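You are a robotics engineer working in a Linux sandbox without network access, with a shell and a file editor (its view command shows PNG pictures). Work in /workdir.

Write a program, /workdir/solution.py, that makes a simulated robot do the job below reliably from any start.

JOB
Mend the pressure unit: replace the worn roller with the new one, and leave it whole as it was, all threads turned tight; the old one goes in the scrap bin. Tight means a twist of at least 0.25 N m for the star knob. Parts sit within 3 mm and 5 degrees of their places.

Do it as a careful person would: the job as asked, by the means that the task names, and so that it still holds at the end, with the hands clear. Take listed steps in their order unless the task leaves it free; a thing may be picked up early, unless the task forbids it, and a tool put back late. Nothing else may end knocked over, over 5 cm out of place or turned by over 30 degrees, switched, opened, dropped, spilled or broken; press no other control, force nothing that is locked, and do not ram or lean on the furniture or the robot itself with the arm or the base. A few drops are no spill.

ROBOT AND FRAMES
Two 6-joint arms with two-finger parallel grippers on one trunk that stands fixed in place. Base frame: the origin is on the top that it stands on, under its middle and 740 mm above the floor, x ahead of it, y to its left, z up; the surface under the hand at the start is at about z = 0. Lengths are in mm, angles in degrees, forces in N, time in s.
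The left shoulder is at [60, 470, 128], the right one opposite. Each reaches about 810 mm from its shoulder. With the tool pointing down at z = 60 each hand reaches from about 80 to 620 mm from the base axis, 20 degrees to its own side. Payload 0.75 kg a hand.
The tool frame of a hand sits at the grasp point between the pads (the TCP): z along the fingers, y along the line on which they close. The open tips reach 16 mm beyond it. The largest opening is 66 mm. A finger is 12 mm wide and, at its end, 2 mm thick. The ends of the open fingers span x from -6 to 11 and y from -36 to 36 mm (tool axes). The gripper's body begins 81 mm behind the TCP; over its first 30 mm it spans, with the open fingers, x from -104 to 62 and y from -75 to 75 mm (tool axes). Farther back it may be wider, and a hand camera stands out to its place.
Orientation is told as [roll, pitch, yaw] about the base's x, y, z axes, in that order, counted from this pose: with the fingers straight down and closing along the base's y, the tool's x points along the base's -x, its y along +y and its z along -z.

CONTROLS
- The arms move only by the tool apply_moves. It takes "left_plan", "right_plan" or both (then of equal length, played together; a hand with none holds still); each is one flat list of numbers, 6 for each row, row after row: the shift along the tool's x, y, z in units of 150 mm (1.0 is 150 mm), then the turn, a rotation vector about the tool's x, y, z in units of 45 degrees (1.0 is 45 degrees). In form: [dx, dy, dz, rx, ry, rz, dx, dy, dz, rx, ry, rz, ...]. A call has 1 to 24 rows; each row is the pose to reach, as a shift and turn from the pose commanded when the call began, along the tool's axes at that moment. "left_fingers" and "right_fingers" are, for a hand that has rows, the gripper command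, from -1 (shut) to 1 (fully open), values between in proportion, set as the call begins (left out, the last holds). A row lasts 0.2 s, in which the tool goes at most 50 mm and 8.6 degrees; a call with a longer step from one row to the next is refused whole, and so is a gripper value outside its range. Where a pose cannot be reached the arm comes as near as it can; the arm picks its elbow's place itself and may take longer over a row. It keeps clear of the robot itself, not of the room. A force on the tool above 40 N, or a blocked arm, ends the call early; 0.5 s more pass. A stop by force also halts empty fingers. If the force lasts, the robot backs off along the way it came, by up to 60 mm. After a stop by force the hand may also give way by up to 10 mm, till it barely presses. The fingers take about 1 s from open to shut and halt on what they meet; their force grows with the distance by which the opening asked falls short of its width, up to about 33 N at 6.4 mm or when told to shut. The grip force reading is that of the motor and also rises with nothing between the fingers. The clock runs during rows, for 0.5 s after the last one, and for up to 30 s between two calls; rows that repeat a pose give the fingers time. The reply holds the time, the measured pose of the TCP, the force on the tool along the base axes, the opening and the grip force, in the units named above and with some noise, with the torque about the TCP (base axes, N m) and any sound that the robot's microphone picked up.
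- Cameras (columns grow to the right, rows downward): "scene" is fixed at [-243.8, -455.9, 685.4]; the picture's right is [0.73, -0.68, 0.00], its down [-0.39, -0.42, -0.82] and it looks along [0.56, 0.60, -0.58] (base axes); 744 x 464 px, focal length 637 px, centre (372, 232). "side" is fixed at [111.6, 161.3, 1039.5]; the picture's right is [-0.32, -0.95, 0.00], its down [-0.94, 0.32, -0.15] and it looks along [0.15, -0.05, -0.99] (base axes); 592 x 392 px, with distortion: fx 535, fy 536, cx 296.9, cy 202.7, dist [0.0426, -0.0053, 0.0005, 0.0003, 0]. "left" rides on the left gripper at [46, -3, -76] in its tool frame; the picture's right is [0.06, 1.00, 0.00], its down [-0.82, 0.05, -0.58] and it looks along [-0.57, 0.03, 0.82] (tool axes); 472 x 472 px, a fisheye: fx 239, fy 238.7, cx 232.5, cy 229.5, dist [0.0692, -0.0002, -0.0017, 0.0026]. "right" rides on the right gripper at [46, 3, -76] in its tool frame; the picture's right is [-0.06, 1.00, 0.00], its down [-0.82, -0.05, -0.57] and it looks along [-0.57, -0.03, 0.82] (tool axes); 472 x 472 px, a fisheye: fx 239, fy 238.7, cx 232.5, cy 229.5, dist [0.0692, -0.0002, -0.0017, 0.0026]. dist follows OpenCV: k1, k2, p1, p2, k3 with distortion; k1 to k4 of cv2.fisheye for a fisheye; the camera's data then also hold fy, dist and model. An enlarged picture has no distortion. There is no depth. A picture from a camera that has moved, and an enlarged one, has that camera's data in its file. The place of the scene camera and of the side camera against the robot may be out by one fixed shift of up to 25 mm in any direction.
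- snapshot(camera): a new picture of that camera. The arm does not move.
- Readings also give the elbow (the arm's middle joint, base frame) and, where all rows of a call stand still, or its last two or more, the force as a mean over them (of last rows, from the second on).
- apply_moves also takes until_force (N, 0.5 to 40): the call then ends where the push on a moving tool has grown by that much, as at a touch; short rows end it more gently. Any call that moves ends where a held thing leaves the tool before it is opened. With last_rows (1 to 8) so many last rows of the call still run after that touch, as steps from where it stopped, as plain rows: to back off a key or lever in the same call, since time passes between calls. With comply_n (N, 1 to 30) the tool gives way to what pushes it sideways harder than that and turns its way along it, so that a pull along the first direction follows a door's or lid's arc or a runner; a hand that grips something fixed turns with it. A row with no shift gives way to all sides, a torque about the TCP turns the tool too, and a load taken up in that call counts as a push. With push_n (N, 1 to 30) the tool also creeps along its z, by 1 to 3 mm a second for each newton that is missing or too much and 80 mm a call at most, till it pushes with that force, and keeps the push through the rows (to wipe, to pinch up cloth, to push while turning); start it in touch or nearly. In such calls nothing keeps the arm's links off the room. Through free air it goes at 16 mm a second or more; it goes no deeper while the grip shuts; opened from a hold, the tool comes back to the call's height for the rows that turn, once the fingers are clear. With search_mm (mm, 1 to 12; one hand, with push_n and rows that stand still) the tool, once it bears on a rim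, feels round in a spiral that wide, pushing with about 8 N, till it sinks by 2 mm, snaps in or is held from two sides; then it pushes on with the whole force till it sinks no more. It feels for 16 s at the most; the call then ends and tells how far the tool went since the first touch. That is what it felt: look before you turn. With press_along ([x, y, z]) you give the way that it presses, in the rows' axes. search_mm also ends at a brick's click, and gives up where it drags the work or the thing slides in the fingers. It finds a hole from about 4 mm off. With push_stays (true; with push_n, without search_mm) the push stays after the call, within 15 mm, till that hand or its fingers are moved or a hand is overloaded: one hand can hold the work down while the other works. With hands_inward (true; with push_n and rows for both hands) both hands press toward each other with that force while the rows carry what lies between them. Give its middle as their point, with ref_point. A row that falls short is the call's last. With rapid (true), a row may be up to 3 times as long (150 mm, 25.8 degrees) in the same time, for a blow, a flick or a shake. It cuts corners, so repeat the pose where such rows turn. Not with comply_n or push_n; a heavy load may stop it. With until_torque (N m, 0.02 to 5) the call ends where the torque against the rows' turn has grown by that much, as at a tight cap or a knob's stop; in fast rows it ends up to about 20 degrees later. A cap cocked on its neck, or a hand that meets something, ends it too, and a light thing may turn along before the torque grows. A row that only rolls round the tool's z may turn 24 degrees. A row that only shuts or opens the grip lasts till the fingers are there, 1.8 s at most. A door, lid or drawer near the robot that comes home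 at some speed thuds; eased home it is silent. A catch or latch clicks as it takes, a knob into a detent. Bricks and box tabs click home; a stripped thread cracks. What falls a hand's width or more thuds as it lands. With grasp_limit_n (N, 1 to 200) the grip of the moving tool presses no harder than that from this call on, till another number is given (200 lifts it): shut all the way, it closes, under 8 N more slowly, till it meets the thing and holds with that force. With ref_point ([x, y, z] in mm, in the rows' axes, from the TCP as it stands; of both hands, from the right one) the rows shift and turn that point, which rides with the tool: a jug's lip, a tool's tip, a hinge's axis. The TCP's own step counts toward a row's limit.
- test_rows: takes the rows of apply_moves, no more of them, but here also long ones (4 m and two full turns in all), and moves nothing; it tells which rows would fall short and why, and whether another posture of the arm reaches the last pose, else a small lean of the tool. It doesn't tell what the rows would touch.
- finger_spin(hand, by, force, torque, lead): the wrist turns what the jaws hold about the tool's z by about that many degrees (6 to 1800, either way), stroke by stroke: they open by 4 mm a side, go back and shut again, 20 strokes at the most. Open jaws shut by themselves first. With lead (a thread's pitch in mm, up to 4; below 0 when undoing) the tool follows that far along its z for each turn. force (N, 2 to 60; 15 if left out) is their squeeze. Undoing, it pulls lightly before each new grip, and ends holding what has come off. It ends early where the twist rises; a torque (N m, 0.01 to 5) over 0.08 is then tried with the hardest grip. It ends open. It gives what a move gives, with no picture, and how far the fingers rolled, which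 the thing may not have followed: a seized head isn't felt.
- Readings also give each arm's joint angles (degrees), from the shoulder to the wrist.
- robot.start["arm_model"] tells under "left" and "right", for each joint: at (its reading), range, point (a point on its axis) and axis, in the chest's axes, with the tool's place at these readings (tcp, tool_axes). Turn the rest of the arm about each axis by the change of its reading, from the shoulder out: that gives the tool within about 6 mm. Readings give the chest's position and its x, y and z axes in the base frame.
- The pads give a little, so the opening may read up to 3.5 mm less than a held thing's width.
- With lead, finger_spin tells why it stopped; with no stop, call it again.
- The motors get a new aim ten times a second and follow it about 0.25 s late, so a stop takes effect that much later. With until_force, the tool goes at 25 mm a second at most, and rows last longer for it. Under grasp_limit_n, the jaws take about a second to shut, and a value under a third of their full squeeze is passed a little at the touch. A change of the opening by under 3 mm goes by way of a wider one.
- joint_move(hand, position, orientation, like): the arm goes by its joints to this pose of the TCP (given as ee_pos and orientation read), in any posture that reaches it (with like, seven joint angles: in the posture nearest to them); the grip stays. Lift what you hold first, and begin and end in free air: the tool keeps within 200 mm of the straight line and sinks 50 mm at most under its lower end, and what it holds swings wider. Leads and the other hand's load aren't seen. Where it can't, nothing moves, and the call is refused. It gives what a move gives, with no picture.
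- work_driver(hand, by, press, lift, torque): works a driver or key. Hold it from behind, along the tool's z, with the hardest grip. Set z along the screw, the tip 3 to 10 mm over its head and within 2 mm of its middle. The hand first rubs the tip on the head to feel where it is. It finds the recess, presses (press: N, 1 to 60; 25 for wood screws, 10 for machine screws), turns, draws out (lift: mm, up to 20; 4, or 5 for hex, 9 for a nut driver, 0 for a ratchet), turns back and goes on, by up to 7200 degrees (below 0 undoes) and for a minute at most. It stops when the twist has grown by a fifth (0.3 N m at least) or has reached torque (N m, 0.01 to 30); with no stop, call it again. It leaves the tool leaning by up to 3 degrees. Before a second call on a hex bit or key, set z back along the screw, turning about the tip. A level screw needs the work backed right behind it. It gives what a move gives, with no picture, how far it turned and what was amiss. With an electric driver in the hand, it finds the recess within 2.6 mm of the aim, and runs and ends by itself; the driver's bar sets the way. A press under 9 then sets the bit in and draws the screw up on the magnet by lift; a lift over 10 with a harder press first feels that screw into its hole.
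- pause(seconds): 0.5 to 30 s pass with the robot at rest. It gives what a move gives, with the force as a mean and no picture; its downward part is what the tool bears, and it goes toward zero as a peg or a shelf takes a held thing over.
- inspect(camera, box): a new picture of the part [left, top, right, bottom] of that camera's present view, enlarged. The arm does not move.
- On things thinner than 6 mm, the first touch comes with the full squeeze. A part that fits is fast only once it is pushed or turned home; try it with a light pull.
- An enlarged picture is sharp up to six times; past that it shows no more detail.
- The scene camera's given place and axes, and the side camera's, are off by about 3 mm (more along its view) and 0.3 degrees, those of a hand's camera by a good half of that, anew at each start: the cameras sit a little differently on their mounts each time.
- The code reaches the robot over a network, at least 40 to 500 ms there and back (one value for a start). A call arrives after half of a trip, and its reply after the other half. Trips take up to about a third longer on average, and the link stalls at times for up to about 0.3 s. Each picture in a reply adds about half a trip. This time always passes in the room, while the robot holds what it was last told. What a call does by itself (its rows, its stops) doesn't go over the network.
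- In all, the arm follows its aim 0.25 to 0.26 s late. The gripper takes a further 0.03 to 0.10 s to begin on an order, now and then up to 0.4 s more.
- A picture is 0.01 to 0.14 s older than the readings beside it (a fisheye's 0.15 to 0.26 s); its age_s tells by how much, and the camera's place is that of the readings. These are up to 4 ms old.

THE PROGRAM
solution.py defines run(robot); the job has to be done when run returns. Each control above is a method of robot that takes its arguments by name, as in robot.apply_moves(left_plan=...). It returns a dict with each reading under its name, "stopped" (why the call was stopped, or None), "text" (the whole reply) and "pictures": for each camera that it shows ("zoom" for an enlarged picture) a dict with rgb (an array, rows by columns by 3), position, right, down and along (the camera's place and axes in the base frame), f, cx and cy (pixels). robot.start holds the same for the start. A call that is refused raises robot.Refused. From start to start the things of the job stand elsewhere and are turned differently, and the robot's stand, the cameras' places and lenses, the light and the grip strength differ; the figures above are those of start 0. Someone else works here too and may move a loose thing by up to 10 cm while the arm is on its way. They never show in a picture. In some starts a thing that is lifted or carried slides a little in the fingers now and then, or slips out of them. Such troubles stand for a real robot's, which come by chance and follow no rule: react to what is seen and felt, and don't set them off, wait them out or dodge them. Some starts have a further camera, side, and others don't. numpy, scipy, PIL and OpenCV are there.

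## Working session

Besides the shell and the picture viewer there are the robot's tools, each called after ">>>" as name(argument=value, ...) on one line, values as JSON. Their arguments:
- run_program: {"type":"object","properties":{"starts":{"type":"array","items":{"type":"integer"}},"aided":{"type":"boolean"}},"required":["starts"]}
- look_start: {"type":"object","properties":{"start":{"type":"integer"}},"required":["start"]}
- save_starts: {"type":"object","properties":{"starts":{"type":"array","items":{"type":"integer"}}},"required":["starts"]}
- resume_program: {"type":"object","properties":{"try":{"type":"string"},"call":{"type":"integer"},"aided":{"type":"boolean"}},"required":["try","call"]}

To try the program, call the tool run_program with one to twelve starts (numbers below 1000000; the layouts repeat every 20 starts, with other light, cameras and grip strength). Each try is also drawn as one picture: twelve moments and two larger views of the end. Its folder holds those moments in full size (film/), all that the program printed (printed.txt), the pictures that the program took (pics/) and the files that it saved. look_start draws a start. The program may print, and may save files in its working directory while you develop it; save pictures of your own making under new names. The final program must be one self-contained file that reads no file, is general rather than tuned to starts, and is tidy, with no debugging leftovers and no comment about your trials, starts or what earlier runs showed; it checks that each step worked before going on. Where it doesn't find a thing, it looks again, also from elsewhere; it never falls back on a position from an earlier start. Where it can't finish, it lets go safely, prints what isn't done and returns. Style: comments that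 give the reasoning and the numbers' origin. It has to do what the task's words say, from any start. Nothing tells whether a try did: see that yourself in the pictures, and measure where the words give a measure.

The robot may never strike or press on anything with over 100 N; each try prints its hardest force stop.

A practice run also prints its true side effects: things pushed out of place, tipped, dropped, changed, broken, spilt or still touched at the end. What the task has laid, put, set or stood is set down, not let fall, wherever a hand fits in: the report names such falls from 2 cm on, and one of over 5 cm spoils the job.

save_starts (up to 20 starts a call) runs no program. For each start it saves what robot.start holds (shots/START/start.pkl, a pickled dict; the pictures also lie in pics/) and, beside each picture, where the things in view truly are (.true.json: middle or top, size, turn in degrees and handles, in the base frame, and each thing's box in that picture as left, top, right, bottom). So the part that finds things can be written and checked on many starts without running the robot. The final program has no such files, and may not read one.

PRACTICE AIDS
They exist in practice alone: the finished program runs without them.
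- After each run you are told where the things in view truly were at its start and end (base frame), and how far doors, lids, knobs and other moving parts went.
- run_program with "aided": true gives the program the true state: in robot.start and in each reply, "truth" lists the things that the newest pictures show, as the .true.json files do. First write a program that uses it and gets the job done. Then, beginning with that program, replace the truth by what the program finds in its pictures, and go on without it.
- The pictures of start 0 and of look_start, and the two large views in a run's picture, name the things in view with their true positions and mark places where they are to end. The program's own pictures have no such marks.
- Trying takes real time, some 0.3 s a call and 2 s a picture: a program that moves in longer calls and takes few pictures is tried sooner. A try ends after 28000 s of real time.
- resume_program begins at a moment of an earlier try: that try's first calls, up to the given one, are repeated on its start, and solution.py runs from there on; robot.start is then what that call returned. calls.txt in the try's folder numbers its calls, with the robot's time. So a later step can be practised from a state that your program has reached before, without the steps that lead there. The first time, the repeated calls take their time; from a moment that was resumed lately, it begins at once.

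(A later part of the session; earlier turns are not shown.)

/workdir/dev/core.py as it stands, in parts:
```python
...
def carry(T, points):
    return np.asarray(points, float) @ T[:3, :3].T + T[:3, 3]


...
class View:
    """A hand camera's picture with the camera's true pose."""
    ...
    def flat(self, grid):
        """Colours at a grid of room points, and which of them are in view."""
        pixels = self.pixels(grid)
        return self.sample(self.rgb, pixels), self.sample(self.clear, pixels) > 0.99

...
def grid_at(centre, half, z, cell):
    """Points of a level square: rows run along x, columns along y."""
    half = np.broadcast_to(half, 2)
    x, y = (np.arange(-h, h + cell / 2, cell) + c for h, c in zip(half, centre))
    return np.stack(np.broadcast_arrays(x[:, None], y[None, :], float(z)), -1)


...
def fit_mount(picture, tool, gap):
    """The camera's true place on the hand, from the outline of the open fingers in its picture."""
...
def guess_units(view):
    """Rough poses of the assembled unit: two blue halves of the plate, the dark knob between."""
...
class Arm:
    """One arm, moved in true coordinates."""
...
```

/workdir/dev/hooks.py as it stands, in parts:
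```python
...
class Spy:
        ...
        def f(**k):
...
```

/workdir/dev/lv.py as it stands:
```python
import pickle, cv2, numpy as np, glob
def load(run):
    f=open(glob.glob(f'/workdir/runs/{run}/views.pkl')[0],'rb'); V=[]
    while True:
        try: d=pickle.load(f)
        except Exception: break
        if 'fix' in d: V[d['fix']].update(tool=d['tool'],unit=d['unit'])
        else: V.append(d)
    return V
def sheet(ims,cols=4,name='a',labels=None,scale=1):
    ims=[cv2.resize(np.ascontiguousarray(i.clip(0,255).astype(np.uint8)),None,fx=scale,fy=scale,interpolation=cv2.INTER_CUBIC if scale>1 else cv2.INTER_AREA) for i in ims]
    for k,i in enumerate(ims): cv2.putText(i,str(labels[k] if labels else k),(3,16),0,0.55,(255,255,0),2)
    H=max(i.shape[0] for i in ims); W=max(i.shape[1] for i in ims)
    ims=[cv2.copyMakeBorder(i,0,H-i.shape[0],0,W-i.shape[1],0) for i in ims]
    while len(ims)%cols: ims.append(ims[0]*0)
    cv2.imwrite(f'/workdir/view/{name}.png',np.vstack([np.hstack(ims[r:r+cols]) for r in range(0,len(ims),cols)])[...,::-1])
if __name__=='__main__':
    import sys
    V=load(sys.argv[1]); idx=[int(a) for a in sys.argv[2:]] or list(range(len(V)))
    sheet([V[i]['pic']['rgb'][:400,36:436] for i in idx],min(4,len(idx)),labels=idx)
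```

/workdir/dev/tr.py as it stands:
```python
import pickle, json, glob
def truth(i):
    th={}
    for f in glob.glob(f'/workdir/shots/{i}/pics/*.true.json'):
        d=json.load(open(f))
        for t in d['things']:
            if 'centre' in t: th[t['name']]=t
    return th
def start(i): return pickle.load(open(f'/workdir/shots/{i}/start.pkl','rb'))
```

View /workdir/view/a.png

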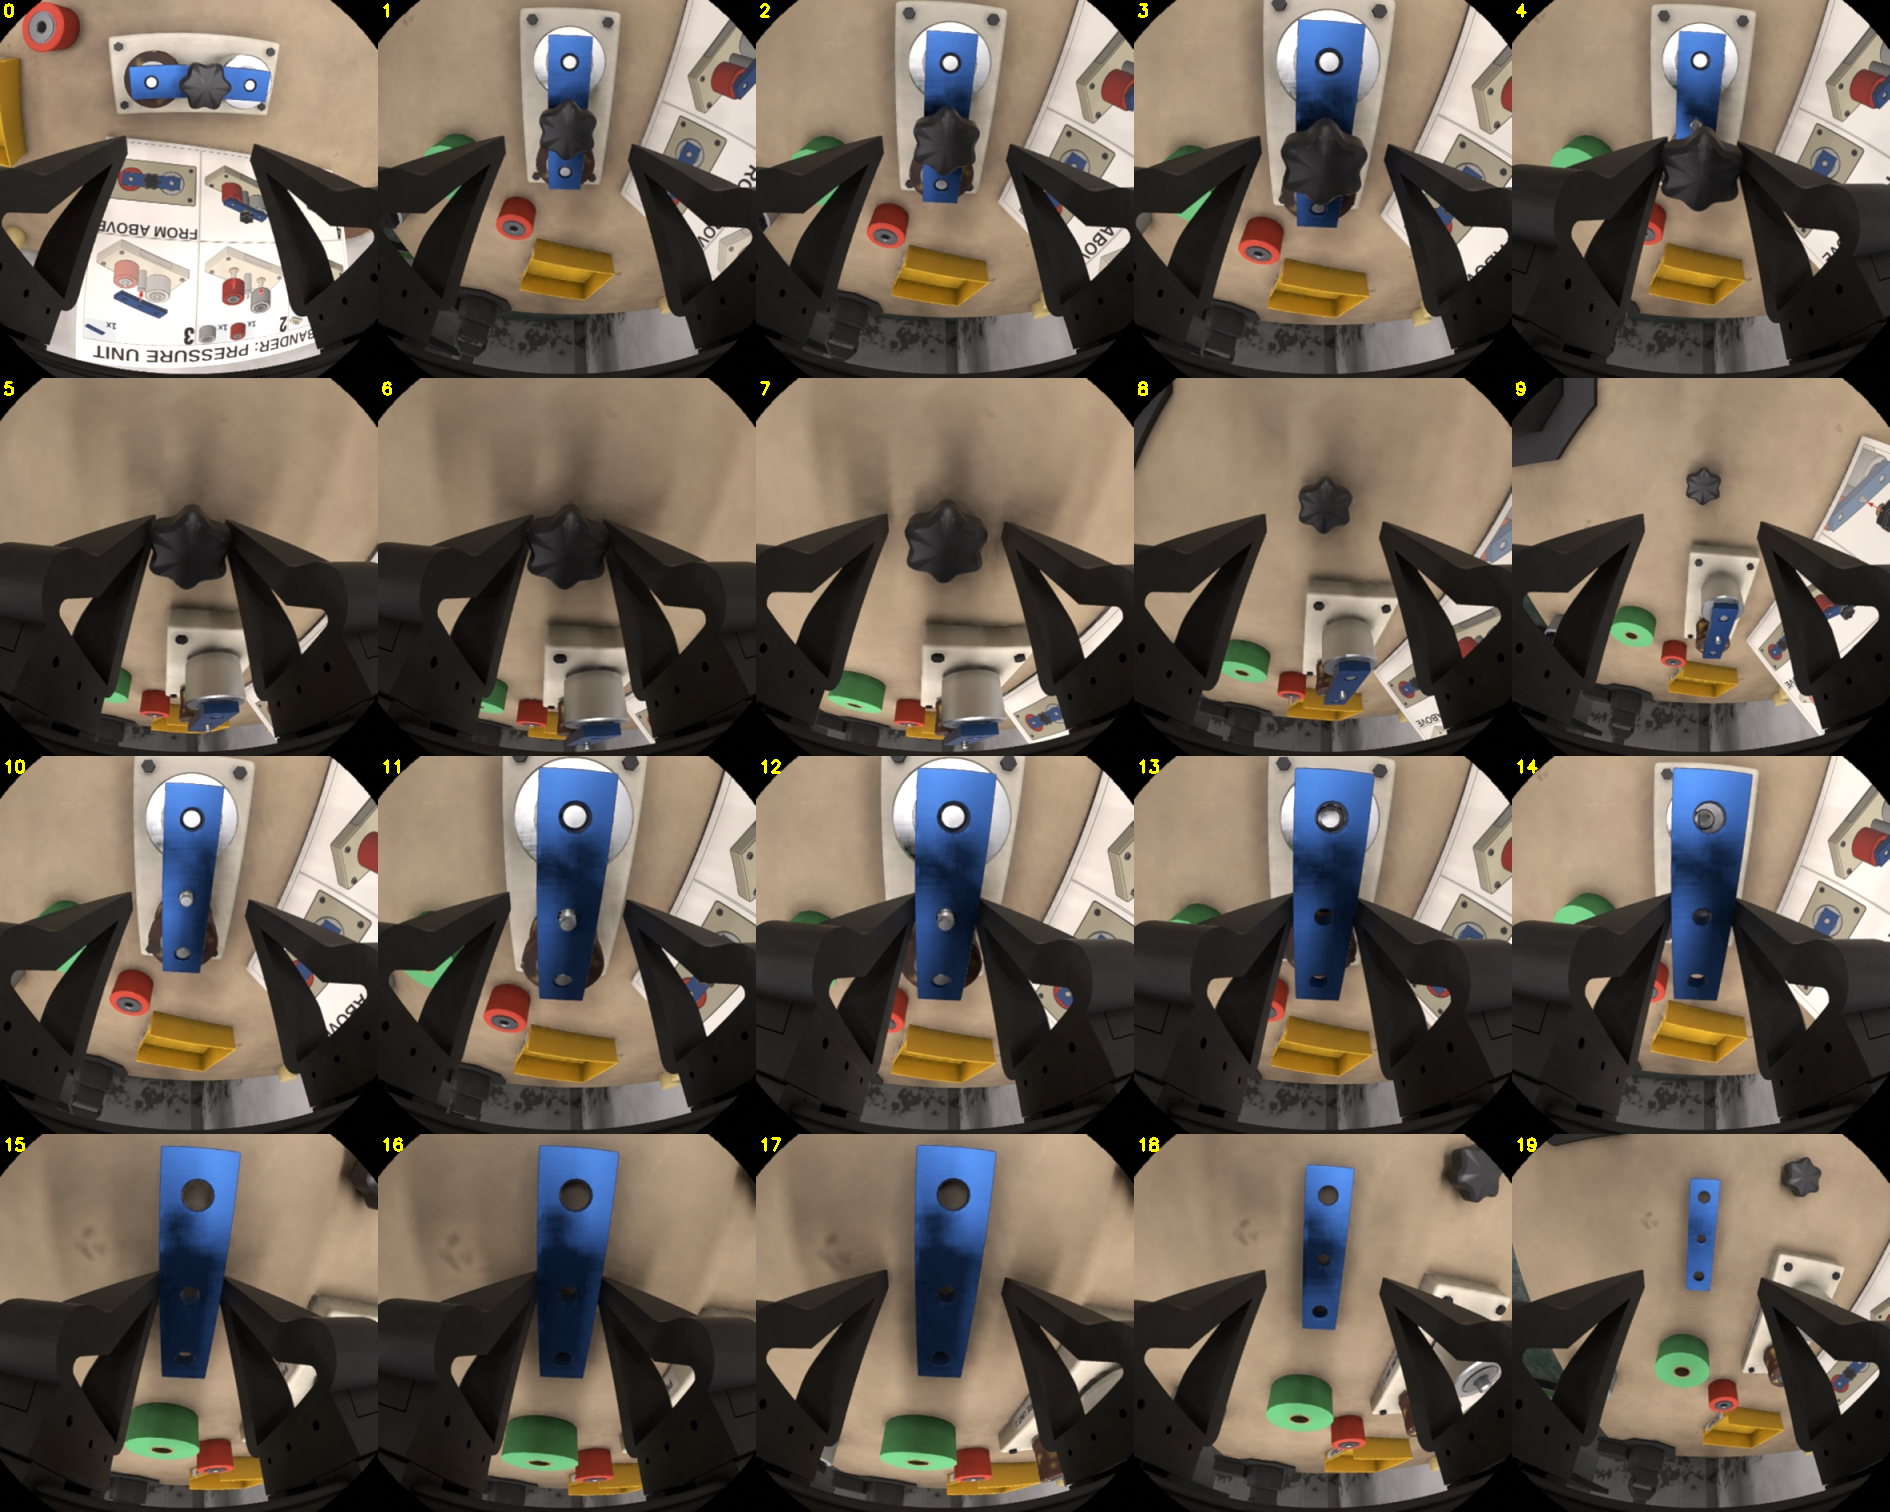

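View /workdir/view/b.png

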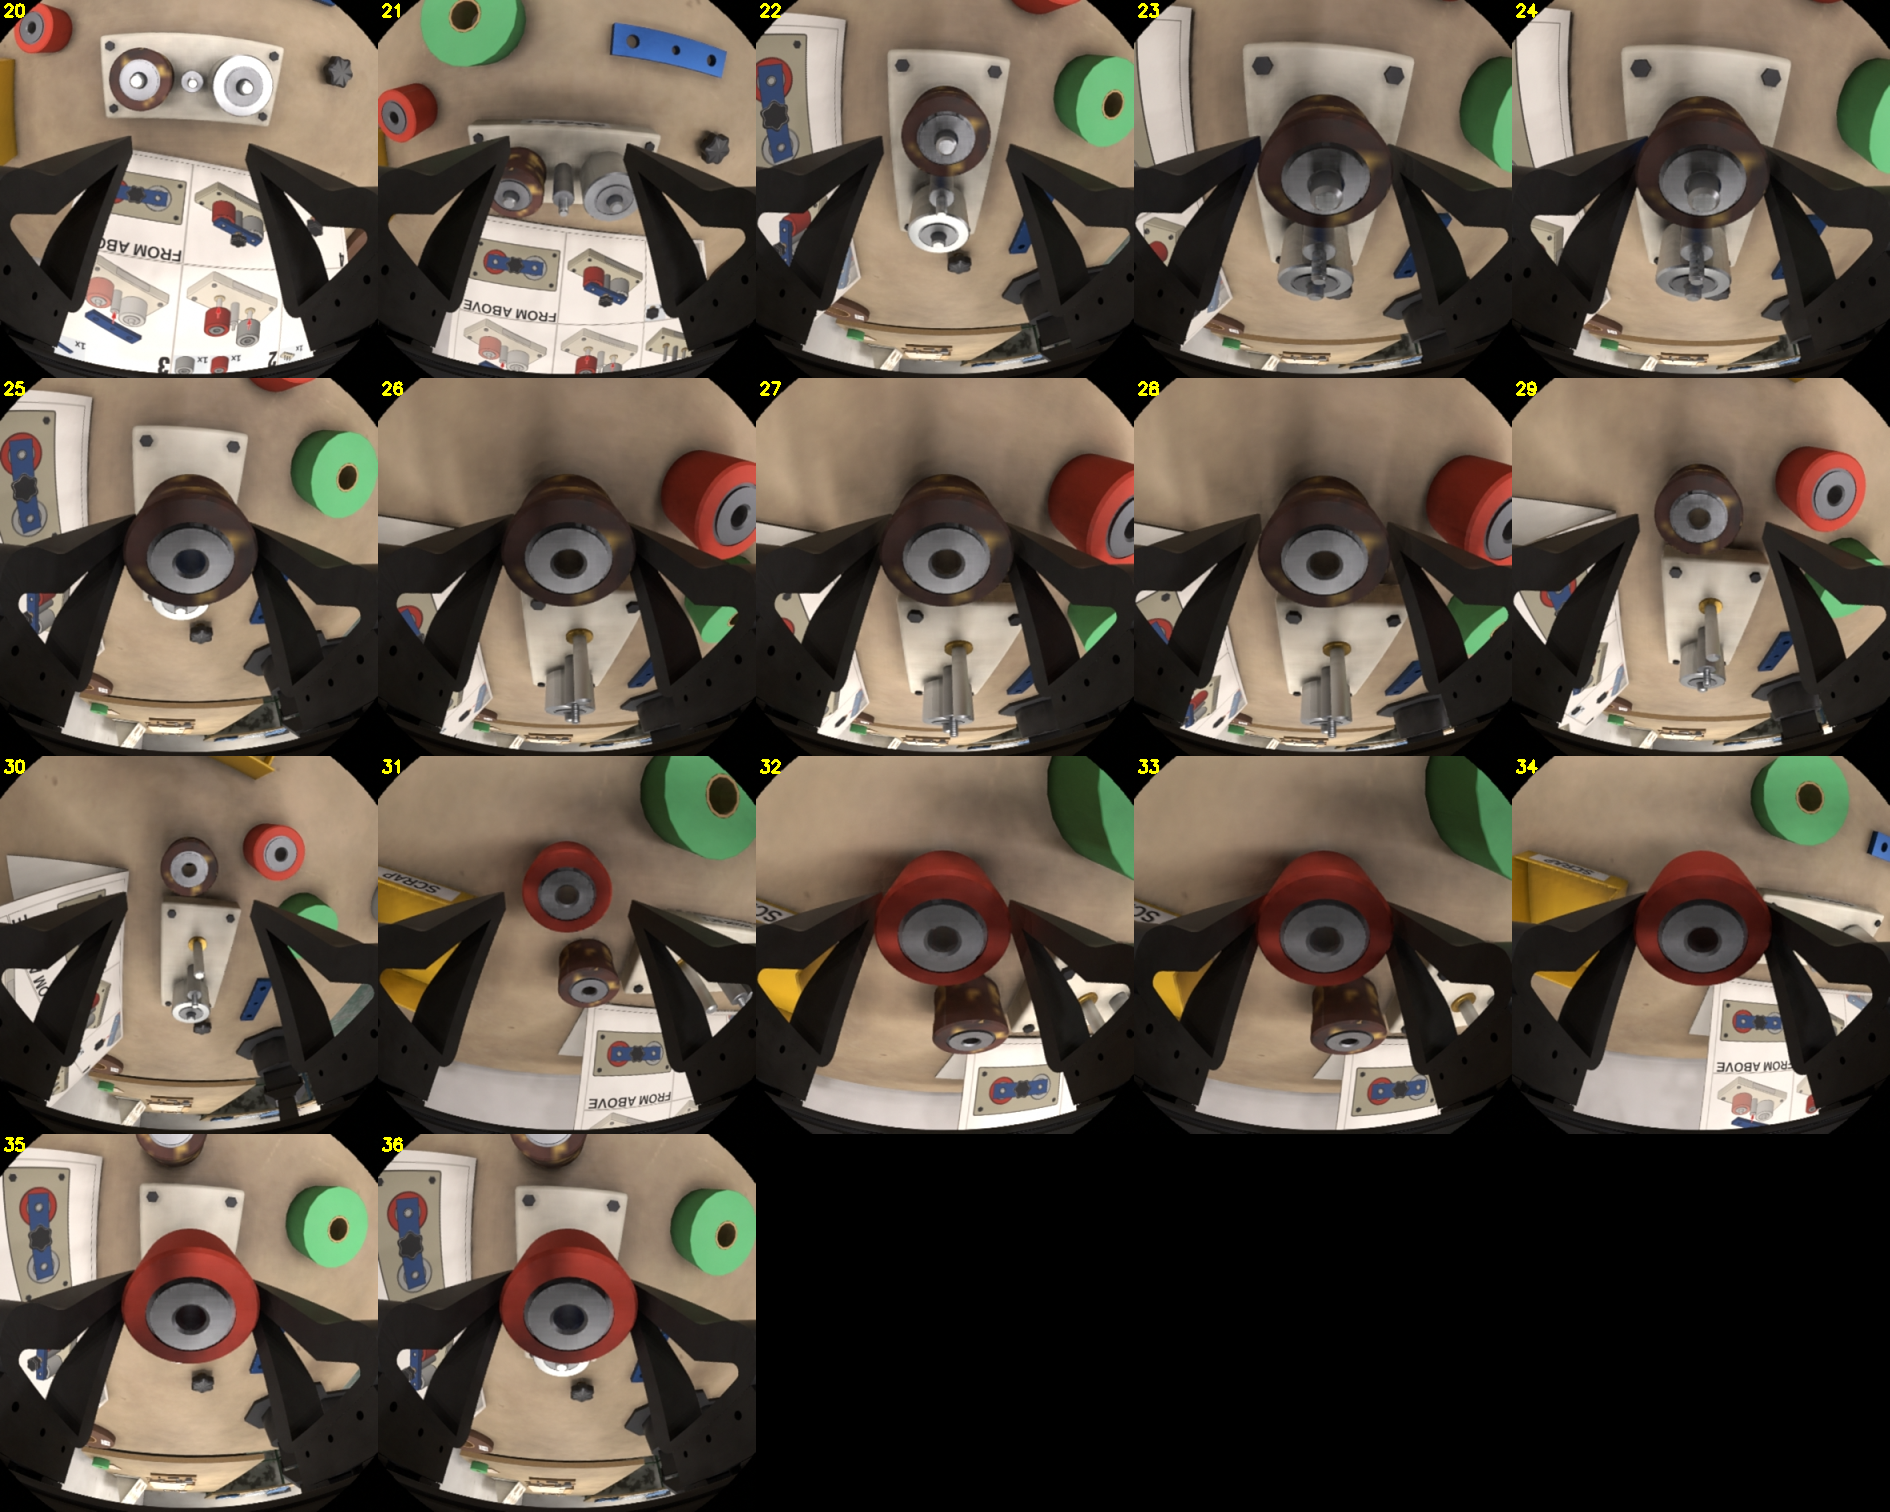

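View /workdir/start0/pics/000_scene.png

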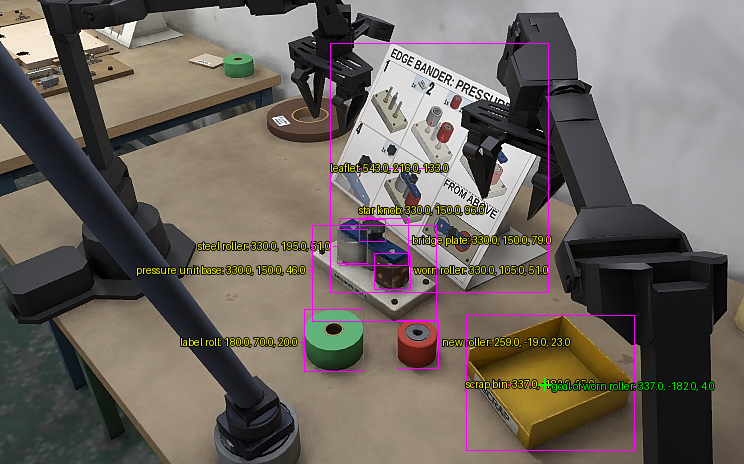

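```bash
cd /workdir && python3 -c "
import sys; sys.path.insert(0,'dev')
from lv import *
V=load('006_start0')
c=lambda i,x,y,s: cv2.resize((255*(V[i]['pic']['rgb'][y-s:y+s,x-s:x+s]/255.)**0.6).astype(np.uint8),(560,560),interpolation=cv2.INTER_CUBIC)
sheet([c(7,238,208,70),c(8,238,160,45),c(3,238,200,70),c(35,238,205,100),c(25,238,205,100),c(29,385,140,70)],3,'a',[7,8,3,35,25,29])
"; ls runs/002_start0/pics | head -40; ls runs/00[345]*/pics | grep -c zoom; python3 -c "
import sys; sys.path.insert(0,'dev')
from tr import *
for i in range(20):
    t=truth(i); print(i,*[(k[:6],[int(v) for v in t[k]['centre'][:2]]+([int(t[k]['yaw'])] if k in('scrap bin','leaflet') else [])) for k in ('pressure unit base','new roller','scrap bin','leaflet') if k in t])
print({k:v['size'] for k,v in truth(0).items()})
"
```

```text
000_left.json
000_left.png
000_right.json
000_right.png
000_scene.json
000_scene.png
000_side.json
000_side.png
002_zoom.json
002_zoom.png
003_zoom.json
003_zoom.png
006_left.json
006_left.png
008_zoom.json
008_zoom.png
011_left.json
011_left.png
012_zoom.json
012_zoom.png
016_left.json
016_left.png
017_zoom.json
017_zoom.png
021_left.json
021_left.png
022_zoom.json
022_zoom.png
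025_left.json
025_left.png
026_zoom.json
026_zoom.png
030_left.json
030_left.png
031_zoom.json
031_zoom.png
0
0 ('pressu', [330, 150]) ('new ro', [259, -19]) ('scrap ', [337, -182, -108]) ('leafle', [543, 216, -99])
1 ('pressu', [280, 100]) ('new ro', [147, -86]) ('scrap ', [311, -146, -71]) ('leafle', [494, 206, -74])
2 ('pressu', [330, 50]) ('new ro', [281, -114]) ('scrap ', [328, -267, -91]) ('leafle', [514, 165, -90])
3 ('pressu', [330, 150]) ('new ro', [292, -31]) ('scrap ', [394, -154, -91]) ('leafle', [618, 13, -93])
4 ('pressu', [330, 150]) ('new ro', [436, -53]) ('scrap ', [222, -140, -76]) ('leafle', [603, 83, -90])
5 ('pressu', [330, 150]) ('new ro', [239, -22]) ('scrap ', [326, -205, -58]) ('leafle', [512, 192, -93])
6 ('pressu', [280, 100]) ('new ro', [333, -56]) ('scrap ', [164, -189, -96]) ('leafle', [584, 180, -96])
7 ('pressu', [330, 150]) ('new ro', [326, -28]) ('scrap ', [391, -169, -92]) ('leafle', [623, 107, -98])
8 ('pressu', [280, 100]) ('new ro', [332, -65]) ('scrap ', [353, -259, -92]) ('leafle', [556, 58, -81])
9 ('pressu', [330, 150]) ('new ro', [338, -33]) ('scrap ', [321, -193, -100]) ('leafle', [547, 36, -90])
10 ('pressu', [330, 150]) ('new ro', [195, -24]) ('scrap ', [437, -189, -104]) ('leafle', [551, 153, -102])
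11 ('pressu', [330, 150]) ('new ro', [331, -5]) ('scrap ', [438, -196, -112]) ('leafle', [521, 139, -81])
12 ('pressu', [280, 150]) ('new ro', [397, 79]) ('scrap ', [204, -181, -52]) ('leafle', [554, 87, -92])
13 ('pressu', [330, 150]) ('new ro', [334, -5]) ('scrap ', [243, -182, -89]) ('leafle', [631, 72, -84])
14 ('pressu', [330, 150]) ('new ro', [409, -29]) ('scrap ', [346, -211, -91]) ('leafle', [552, 263, -94])
15 ('pressu', [280, 100]) ('new ro', [190, -79]) ('scrap ', [347, -128, -62]) ('leafle', [581, 109, -91])
16 ('pressu', [330, 150]) ('new ro', [454, -60]) ('scrap ', [393, -207, -118]) ('leafle', [609, 230, -91])
17 ('pressu', [280, 100]) ('new ro', [397, -9]) ('scrap ', [214, -190, -84]) ('leafle', [559, 99, -90])
18 ('pressu', [330, 150]) ('new ro', [422, -67]) ('scrap ', [294, -75, -89]) ('leafle', [627, 152, -91])
19 ('pressu', [330, 150]) ('new ro', [219, -49]) ('scrap ', [366, -204, -115]) ('leafle', [530, 211, -82])
{'steel roller': [56.0, 56.0, 45.0], 'new roller': [56.0, 56.0, 45.0], 'bridge plate': [128.0, 30.0, 10.0], 'star knob': [42.0, 36.0, 25.0], 'worn roller': [56.0, 56.0, 45.0], 'pressure unit base': [200.0, 96.0, 92.0], 'leaflet': [420.0, 193.0, 265.0], 'scrap bin': [140.0, 160.0, 50.0], 'label roll': [84.0, 84.0, 40.0]}
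```

View /workdir/view/a.png

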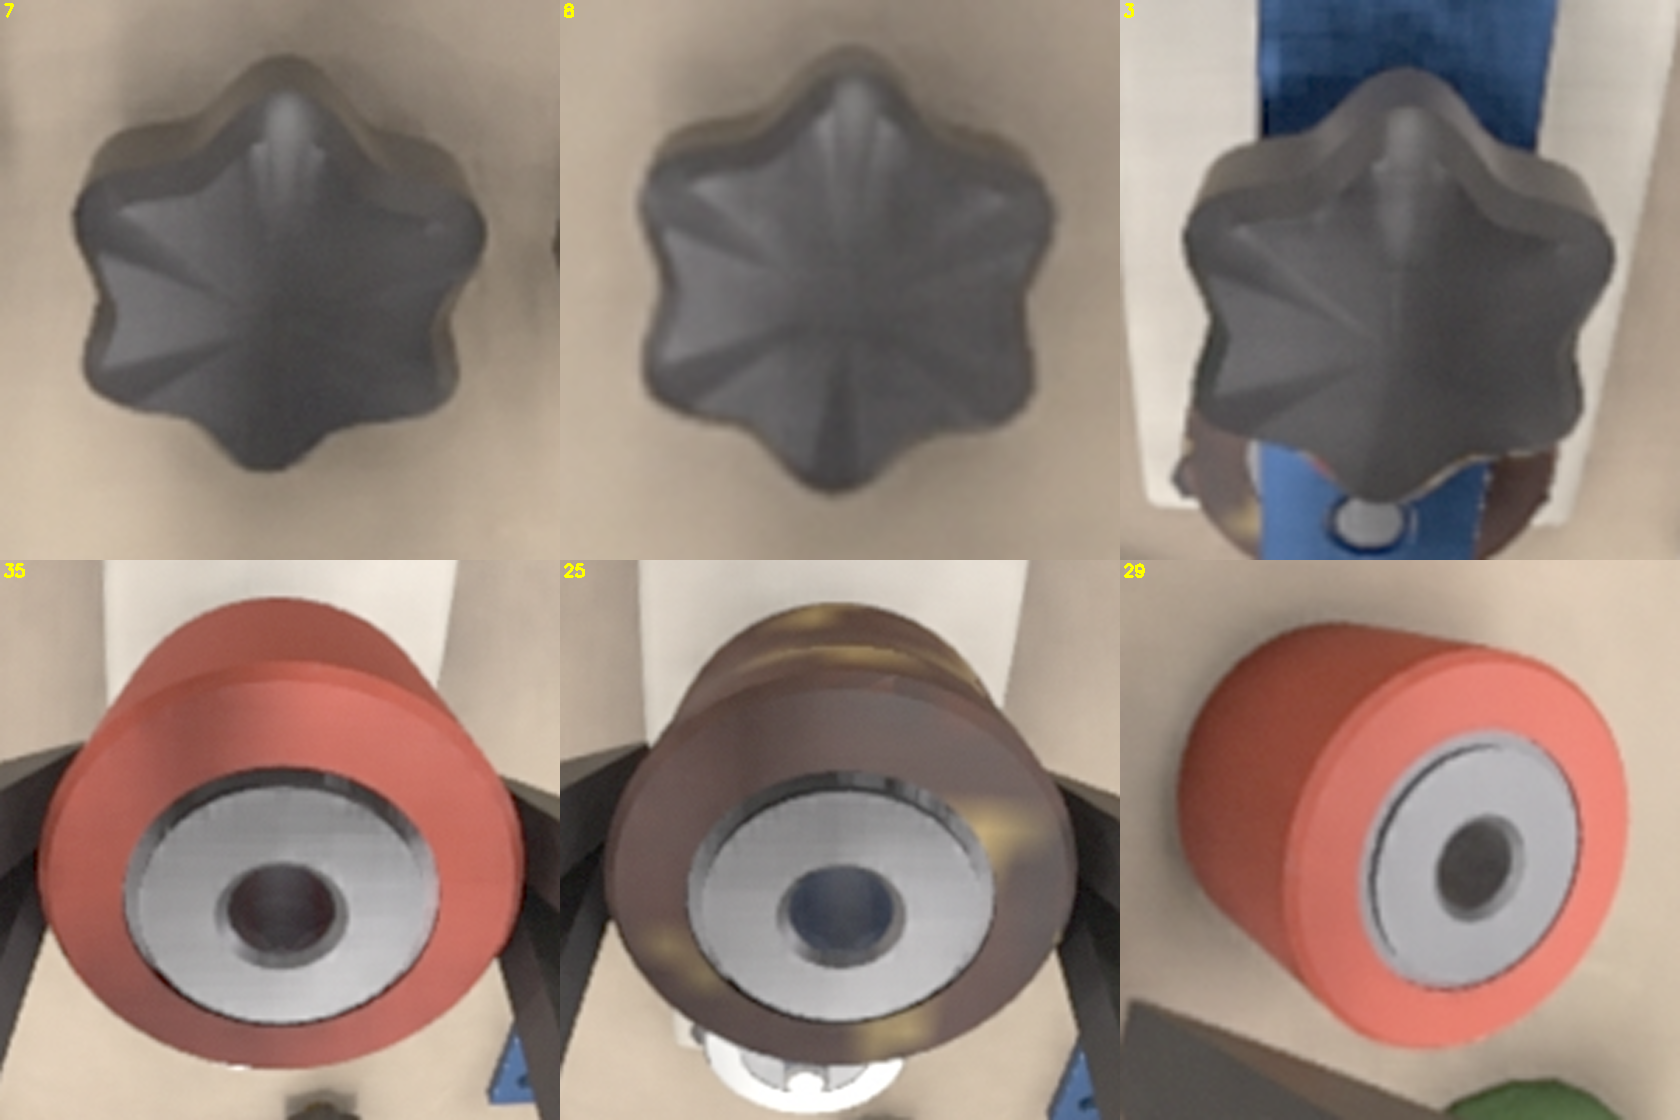

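```bash
cd /workdir && cat > dev/t2.py <<'E'
import sys; sys.path.insert(0,'dev')
from core import *
from tr import *
np.set_printoptions(precision=2,suppress=True,linewidth=200)
class R: pass
for i in range(20):
    r=R(); r.start=start(i)
    for k in ('left','right'):
        a=Arm(r,k); m,_=fit_mount(r.start['pictures'][k],a.read,a.gap); v=View(r.start['pictures'][k],a.tool,m,a.gap)
        g=guess_units(v)
        if not g: continue
        u=g[0]
        def col(p):
            c,s=v.flat(carry(u,p).reshape(1,-1,3)); return np.median(c[s],0) if s.any() else np.ones(3)
        t=col(grid_at((0,0),200,0,10)); kn=col(grid_at((0,0),8,105,2)); b=col([[x,y,24] for x in(-90,90) for y in (-15,0,15)]); w=col([[45,y,72] for y in (-22,22)]+[[69,0,72]])
        ch=lambda c: f'{c.mean():4.0f} {np.log(c[0]/c[1]):5.2f} {np.log(c[2]/c[1]):5.2f}'
        print(f'{i:2d}',k[0],'table',ch(t),'| base',ch(b),'| knob',ch(kn),'| worn',ch(w))
E
python3 dev/t2.py; sed -n '/#125 /,$p' runs/006_start0/log.txt | grep -v "view" | cut -c1-170 | head -70
```

```text
 0 l table  138  0.13 -0.16 | base  145  0.08 -0.00 | knob   87  0.03  0.02 | worn   63  0.09 -0.19
 0 r table  117  0.06 -0.10 | base  166 -0.01 -0.02 | knob   76 -0.06  0.07 | worn   53  0.10  0.02
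 1 l table  129  0.12 -0.11 | base  174  0.06 -0.06 | knob  106  0.03  0.05 | worn   59  0.17 -0.00
 2 l table  126  0.10 -0.20 | base  143  0.05 -0.10 | knob   64  0.02  0.02 | worn   49  0.06  0.19
 2 r table  130  0.10 -0.20 | base  148  0.04 -0.10 | knob   66 -0.01 -0.00 | worn   46  0.20 -0.06
 3 l table  126  0.13 -0.17 | base  138  0.05 -0.08 | knob   55  0.02  0.04 | worn   41  0.17  0.16
 3 r table  107  0.11 -0.18 | base  115  0.05 -0.08 | knob   39 -0.00  0.03 | worn   33  0.15 -0.06
 4 l table  135  0.12 -0.20 | base  145  0.06 -0.11 | knob   65  0.03  0.01 | worn   60  0.14  0.01
 4 r table  134  0.06 -0.15 | base  127 -0.00 -0.01 | knob   64 -0.03  0.02 | worn   45  0.11 -0.02
 5 l table  122  0.15 -0.16 | base  146  0.09 -0.10 | knob   56  0.06  0.01 | worn   45  0.23 -0.02
 6 l table  126  0.13 -0.24 | base  144 -0.03  0.01 | knob  104  0.00 -0.04 | worn   57  0.16 -0.11
 6 r table  161  0.12 -0.21 | base  177  0.03 -0.06 | knob   75  0.02  0.00 | worn   69  0.17 -0.08
 7 l table  133  0.11 -0.16 | base  161  0.03  0.04 | knob   93 -0.01  0.03 | worn   58  0.16 -0.05
 7 r table  122  0.14 -0.18 | base  119  0.04 -0.05 | knob   75  0.01  0.02 | worn   53  0.18 -0.06
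 8 l table  134  0.16 -0.19 | base  158 -0.01  0.16 | knob  108  0.07 -0.01 | worn   64  0.27 -0.09
 9 l table  115  0.15 -0.26 | base  124  0.08 -0.17 | knob   51  0.05 -0.07 | worn   39  0.11 -0.16
 9 r table  124  0.15 -0.27 | base  115  0.11 -0.17 | knob   40  0.08 -0.06 | worn   38  0.26 -0.15
10 l table  115  0.04 -0.13 | base  124 -0.01 -0.06 | knob   52 -0.05  0.06 | worn   37  0.08  0.02
10 r table  108  0.06 -0.16 | base  117  0.03 -0.04 | knob   41 -0.02  0.04 | worn   35  0.12 -0.02
11 l table  130  0.09 -0.17 | base  138  0.04 -0.05 | knob   59  0.01  0.00 | worn   64 -0.12  0.30
11 r table  127  0.11 -0.16 | base  111  0.09 -0.06 | knob   61  0.00  0.03 | worn   53  0.29 -0.08
12 l table  152  0.18 -0.22 | base  205  0.09 -0.09 | knob  110  0.07 -0.04 | worn   93 -0.19 -0.30
13 l table  149  0.16 -0.22 | base  174  0.10 -0.11 | knob   68  0.07 -0.02 | worn   57  0.27 -0.01
13 r table  136  0.19 -0.21 | base  123  0.10 -0.07 | knob   59  0.09  0.00 | worn   50  0.32 -0.10
14 l table  134  0.14 -0.20 | base  143  0.08 -0.05 | knob   69  0.05  0.00 | worn   76 -0.17  0.33
15 l table  109  0.17 -0.22 | base  135  0.08 -0.01 | knob   82  0.04 -0.02 | worn   51  0.17 -0.14
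16 l table  118  0.11 -0.12 | base  138  0.03 -0.03 | knob   60  0.00  0.09 | worn   48  0.15  0.03
17 l table  118  0.18 -0.19 | base  132 -0.07  0.19 | knob   95  0.06 -0.00 | worn   56  0.22 -0.13
18 l table  136  0.12 -0.16 | base  128  0.08  0.15 | knob   90  0.01  0.02 | worn   55  0.08 -0.12
18 r table  127  0.10 -0.19 | base  122  0.01 -0.04 | knob   53 -0.00  0.06 | worn   47  0.14 -0.03
19 l table  118  0.12 -0.21 | base  139  0.06 -0.12 | knob   53  0.02 -0.03 | worn   42  0.17 -0.07
   update True [2.0 0.3 0.7] [ 0.3  0.4 -0.5 -0.0  0.0  0.0] unit [327.9 152.0 -91.3] in unit [ 45.3   0.1 108.2] [ 0.0  0.0 88.8]
#126 242.8 l {left_plan: 8} -> [326.1 107.2  61.6] [ 0.1 -0.1 88.7] F[ 1.5 -2.6  5.0] Tz -0.03 gap 65.9 0.1
#127 244.2 l {left_plan: 2} -> [327.2 108.0  59.1] [ 0.2 -0.2 88.9] F[-1.2  0.7  1.4] Tz 0.0 gap 65.9 0.1
#128 245.5 l {left_plan: 2} -> [326.0 107.9  59.4] [ 0.3 -0.3 88.7] F[-1.2  1.8 -6.6] Tz 0.07 gap 65.9 0.1
#129 246.8 l {left_plan: 2} -> [326.2 107.6  60.4] [ 0.3 -0.2 88.8] F[ 2.4 -4.1 -3.2] Tz -0.02 gap 65.9 0.1
#130 248.1 l {left_plan: 2} -> [326.4 107.3  60.8] [ 0.2 -0.1 88.7] F[ 0.3 -0.5 -5.0] Tz -0.01 gap 65.9 0.1
   update True [2.0 0.4 1.8] [ 0.1  0.9 -0.5 -0.1  0.0  0.1] unit [328.1 151.8 -91.3] in unit [44.8  0.4 60.3] [ 0.3 -0.2 88.8]
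      TRUTH worn roller [327.0, 108.0, 51.0] -89.0 0
#132 251.0 l {left_plan: 5, left_fingers: -1.0} -> [327.3 105.8  60.9] [ 0.2  0.1 88.7] F[ 4.1 -5.8 -0.2] Tz -0.02 gap 55.8 33.3
   update True [2.0 0.3 0.4] [-0.0  0.0  0.0 -0.0 -0.0  0.0] unit [328.1 151.8 -91.3] in unit [46.0  0.3 60.9] [ 0.2  0.1 88.8]
      TRUTH worn roller [326.0, 110.0, 109.0] -89.0 1
#134 256.6 l {left_plan: 20} -> [326.7 107.5 118.9] [ 0.7 -0.6 89.1] F[ -0.5  -0.2 -10.0] Tz 0.01 gap 55.8 32.8
      TRUTH worn roller [326.0, 109.0, 109.0] -89.0 1
   update True [2.0 0.4 1.4] [ 0.0 -0.5  0.1 -0.2 -0.0 -0.1] unit [328.1 151.7 -91.3] in unit [ 44.4  -0.8 119.0] [ 0.8 -0.6 89.0]
      TRUTH worn roller [345.0, 8.0, 102.0] -88.0 1
#136 259.2 l {left_plan: 6} -> [343.5   6.1 111.9] [ 0.6 -0.6 90.1] F[-11.9  17.8  -9.0] Tz -0.03 gap 55.8 32.8
      TRUTH worn roller [345.0, 9.0, 34.0] -89.0 0
#137 261.1 l {left_plan: 5} -> [343.0   5.9  43.8] [ 0.4 -0.5 89.6] F[ 2.3 -3.5  0.7] Tz -0.02 gap 55.8 33.3
   update False None [0.0 0.0 0.0 0.0 0.0 0.0] unit [328.1 151.7 -91.3] in unit [145.4  18.2  43.8] [ 0.4 -0.5 89.6]
      TRUTH worn roller [346.0, 8.0, 23.0] -88.0 0
#139 263.9 l {left_plan: 7} -> [343.8   5.6  32.5] [ 0.1 -0.3 89.8] F[ 4.8 -7.1 14.7] Tz -0.22 gap 55.8 33.1
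#140 265.0 l {left_plan: 1} -> [343.7   5.7  32.7] [ 0.1 -0.3 89.8] F[-6.3  9.3 -4.5] Tz -0.02 gap 55.8 32.6
   update False None [0.0 0.0 0.0 0.0 0.0 0.0] unit [328.1 151.7 -91.3] in unit [145.6  18.8  32.7] [ 0.1 -0.3 89.8]
#142 267.6 l {left_plan: 5, left_fingers: 1.0} -> [343.8   5.2  32.6] [-0.0 -0.1 89.8] F[ 7.1 -7.8  1.4] Tz 0.03 gap 66.1 0.0
   update False None [0.0 0.0 0.0 0.0 0.0 0.0] unit [328.1 151.7 -91.3] in unit [146.1  19.0  32.6] [-0.0 -0.1 89.8]
#144 270.6 l {left_plan: 8} -> [342.5   5.8  79.7] [ 0.2 -0.4 89.8] F[-2.6  3.1 -5.5] Tz 0.01 gap 66.1 0.1
   update True [2.0 0.2 0.7] [-0.2  0.5  0.3  0.0 -0.0 -0.0] unit [328.0 151.9 -91.3] in unit [145.3  18.2  80.1] [ 0.2 -0.4 89.8]
#146 273.4 l {left_plan: 6} -> [345.4   5.4 152.0] [-0.1  0.2 90.1] F[-12.9  17.8  -6.2] Tz 0.0 gap 66.1 0.1
   update True [3.0 0.5 1.4] [ 0.4 -0.7  0.2 -0.1  0.1 -0.0] unit [327.8 152.1 -91.3] in unit [146.5  20.0 152.2] [-0.0  0.1 90.1]
#148 278.5 l {left_plan: 18} -> [254.6 -19.5 146.6] [ 0.2 -0.0  0.2] F[  8.7 -19.4   4.5] Tz 0.01 gap 66.1 0.1
#149 280.4 l {left_plan: 5} -> [254.7 -19.4  80.5] [-0.2  0.1  0.0] F[ 1.9 -4.0  4.9] Tz 0.01 gap 66.1 0.1
#150 281.6 l {left_plan: 2} -> [254.9 -19.0  80.4] [-0.1  0.1  0.0] F[-2.4  4.8 -3.0] Tz 0.0 gap 66.1 0.0
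#151 282.9 l {left_plan: 2} -> [255.9 -19.2  80.3] [-0.2 -0.2 -0.1] F[ 2.1 -3.9 -0.1] Tz -0.04 gap 66.1 0.0
#152 284.2 l {left_plan: 2} -> [255.9 -19.1  80.3] [-0.1 -0.2 -0.1] F[ 2.3 -6.1 -0.1] Tz 0.03 gap 66.1 0.1
#153 285.5 l {left_plan: 2} -> [256.0 -18.9  80.2] [-0.1 -0.2  0.0] F[ 2.0 -4.2  0.0] Tz 0.04 gap 66.1 0.0
   update False None [0.0 0.0 0.0 0.0 0.0 0.0] unit [327.8 152.1 -91.3] in unit [172.6 -68.0  80.2] [-0.1 -0.2  0.0]
#155 288.5 l {left_plan: 8} -> [256.1 -18.0  32.3] [-0.1 -0.1 -0.2] F[-2.9  3.7  2.6] Tz 0.0 gap 66.1 0.1
   update False None [0.0 0.0 0.0 0.0 0.0 0.0] unit [327.8 152.1 -91.3] in unit [171.7 -67.9  32.3] [-0.1 -0.1 -0.2]
      TRUTH new roller [259.0, -17.0, 23.0] -175.0 0
#157 291.1 l {left_plan: 5, left_fingers: -1.0} -> [256.0 -17.9  31.9] [-0.1  0.1 -0.2] F[-4.4  6.8  1.7] Tz 0.05 gap 55.4 33.3
   update False None [0.0 0.0 0.0 0.0 0.0 0.0] unit [327.8 152.1 -91.3] in unit [171.6 -68.0  31.9] [-0.1  0.1 -0.2]
      TRUTH new roller [259.0, -16.0, 121.0] -174.0 1
#159 294.0 l {left_plan: 7} -> [256.9 -15.6 130.9] [1.0 0.3 0.5] F[  0.7   0.6 -10.6] Tz -0.01 gap 55.4 33.1
   update False None [0.0 0.0 0.0 0.0 0.0 0.0] unit [327.8 152.1 -91.3] in unit [169.3 -67.2 130.9] [1.0 0.3 0.5]
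      TRUTH new roller [327.0, 109.0, 128.0] -86.0 0
#161 299.1 l {left_plan: 18} -> [327.3 108.6 137.0] [ 0.3 -0.0 88.8] F[  9.6 -11.7  -1.4] Tz -0.08 gap 55.4 32.8
   update True [2.0 0.2 0.4] [-0.2 -0.1 -0.3 -0.0  0.0 -0.0] unit [327.8 152.2 -91.3] in unit [ 43.3   0.3 136.7] [ 0.3 -0.0 88.7]
      TRUTH new roller [326.0, 109.0, 111.0] -86.0 0
#163 301.7 l {left_plan: 5} -> [326.5 108.2 120.5] [ 0.2 -0.2 88.8] F[ 3.7 -2.3  1.4] Tz 0.01 gap 55.4 32.9
#164 303.0 l {left_plan: 2} -> [326.6 108.5 120.3] [ 0.2 -0.2 88.5] F[ 5.2 -5.9 -5.3] Tz 0.03 gap 55.4 33.4
      TRUTH new roller [327.0, 107.0, 113.0] -86.0 1
#165 304.3 l {left_plan: 2} -> [327.0 106.9 122.4] [-0.3  0.5 88.5] F[ 6.9 -8.5 -3.9] Tz -0.05 gap 55.4 33.2
   update True [2.0 0.2 0.5] [-0.1  0.2 -0.1 -0.0  0.0  0.0] unit [327.8 152.2 -91.3] in unit [ 45.3   0.4 122.3] [-0.3  0.5 88.5]
```

```bash
cd /workdir && python3 -c "
import sys,glob; sys.path.insert(0,'dev')
from lv import *
fs=sorted(glob.glob('runs/002_start0/pics/*zoom.png'))
ims=[cv2.imread(f)[...,::-1] for f in fs]; print([i.shape for i in ims])
sheet([cv2.resize(255*(i/255.)**0.7,(int(i.shape[1]*420/i.shape[0]),420)) for i in ims[:4]],2,'a',[f[-12:-9] for f in fs])
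"
```

```text
[(472, 472, 3), (472, 472, 3), (472, 472, 3), (472, 472, 3), (472, 472, 3), (472, 472, 3), (472, 472, 3), (472, 472, 3)]
```

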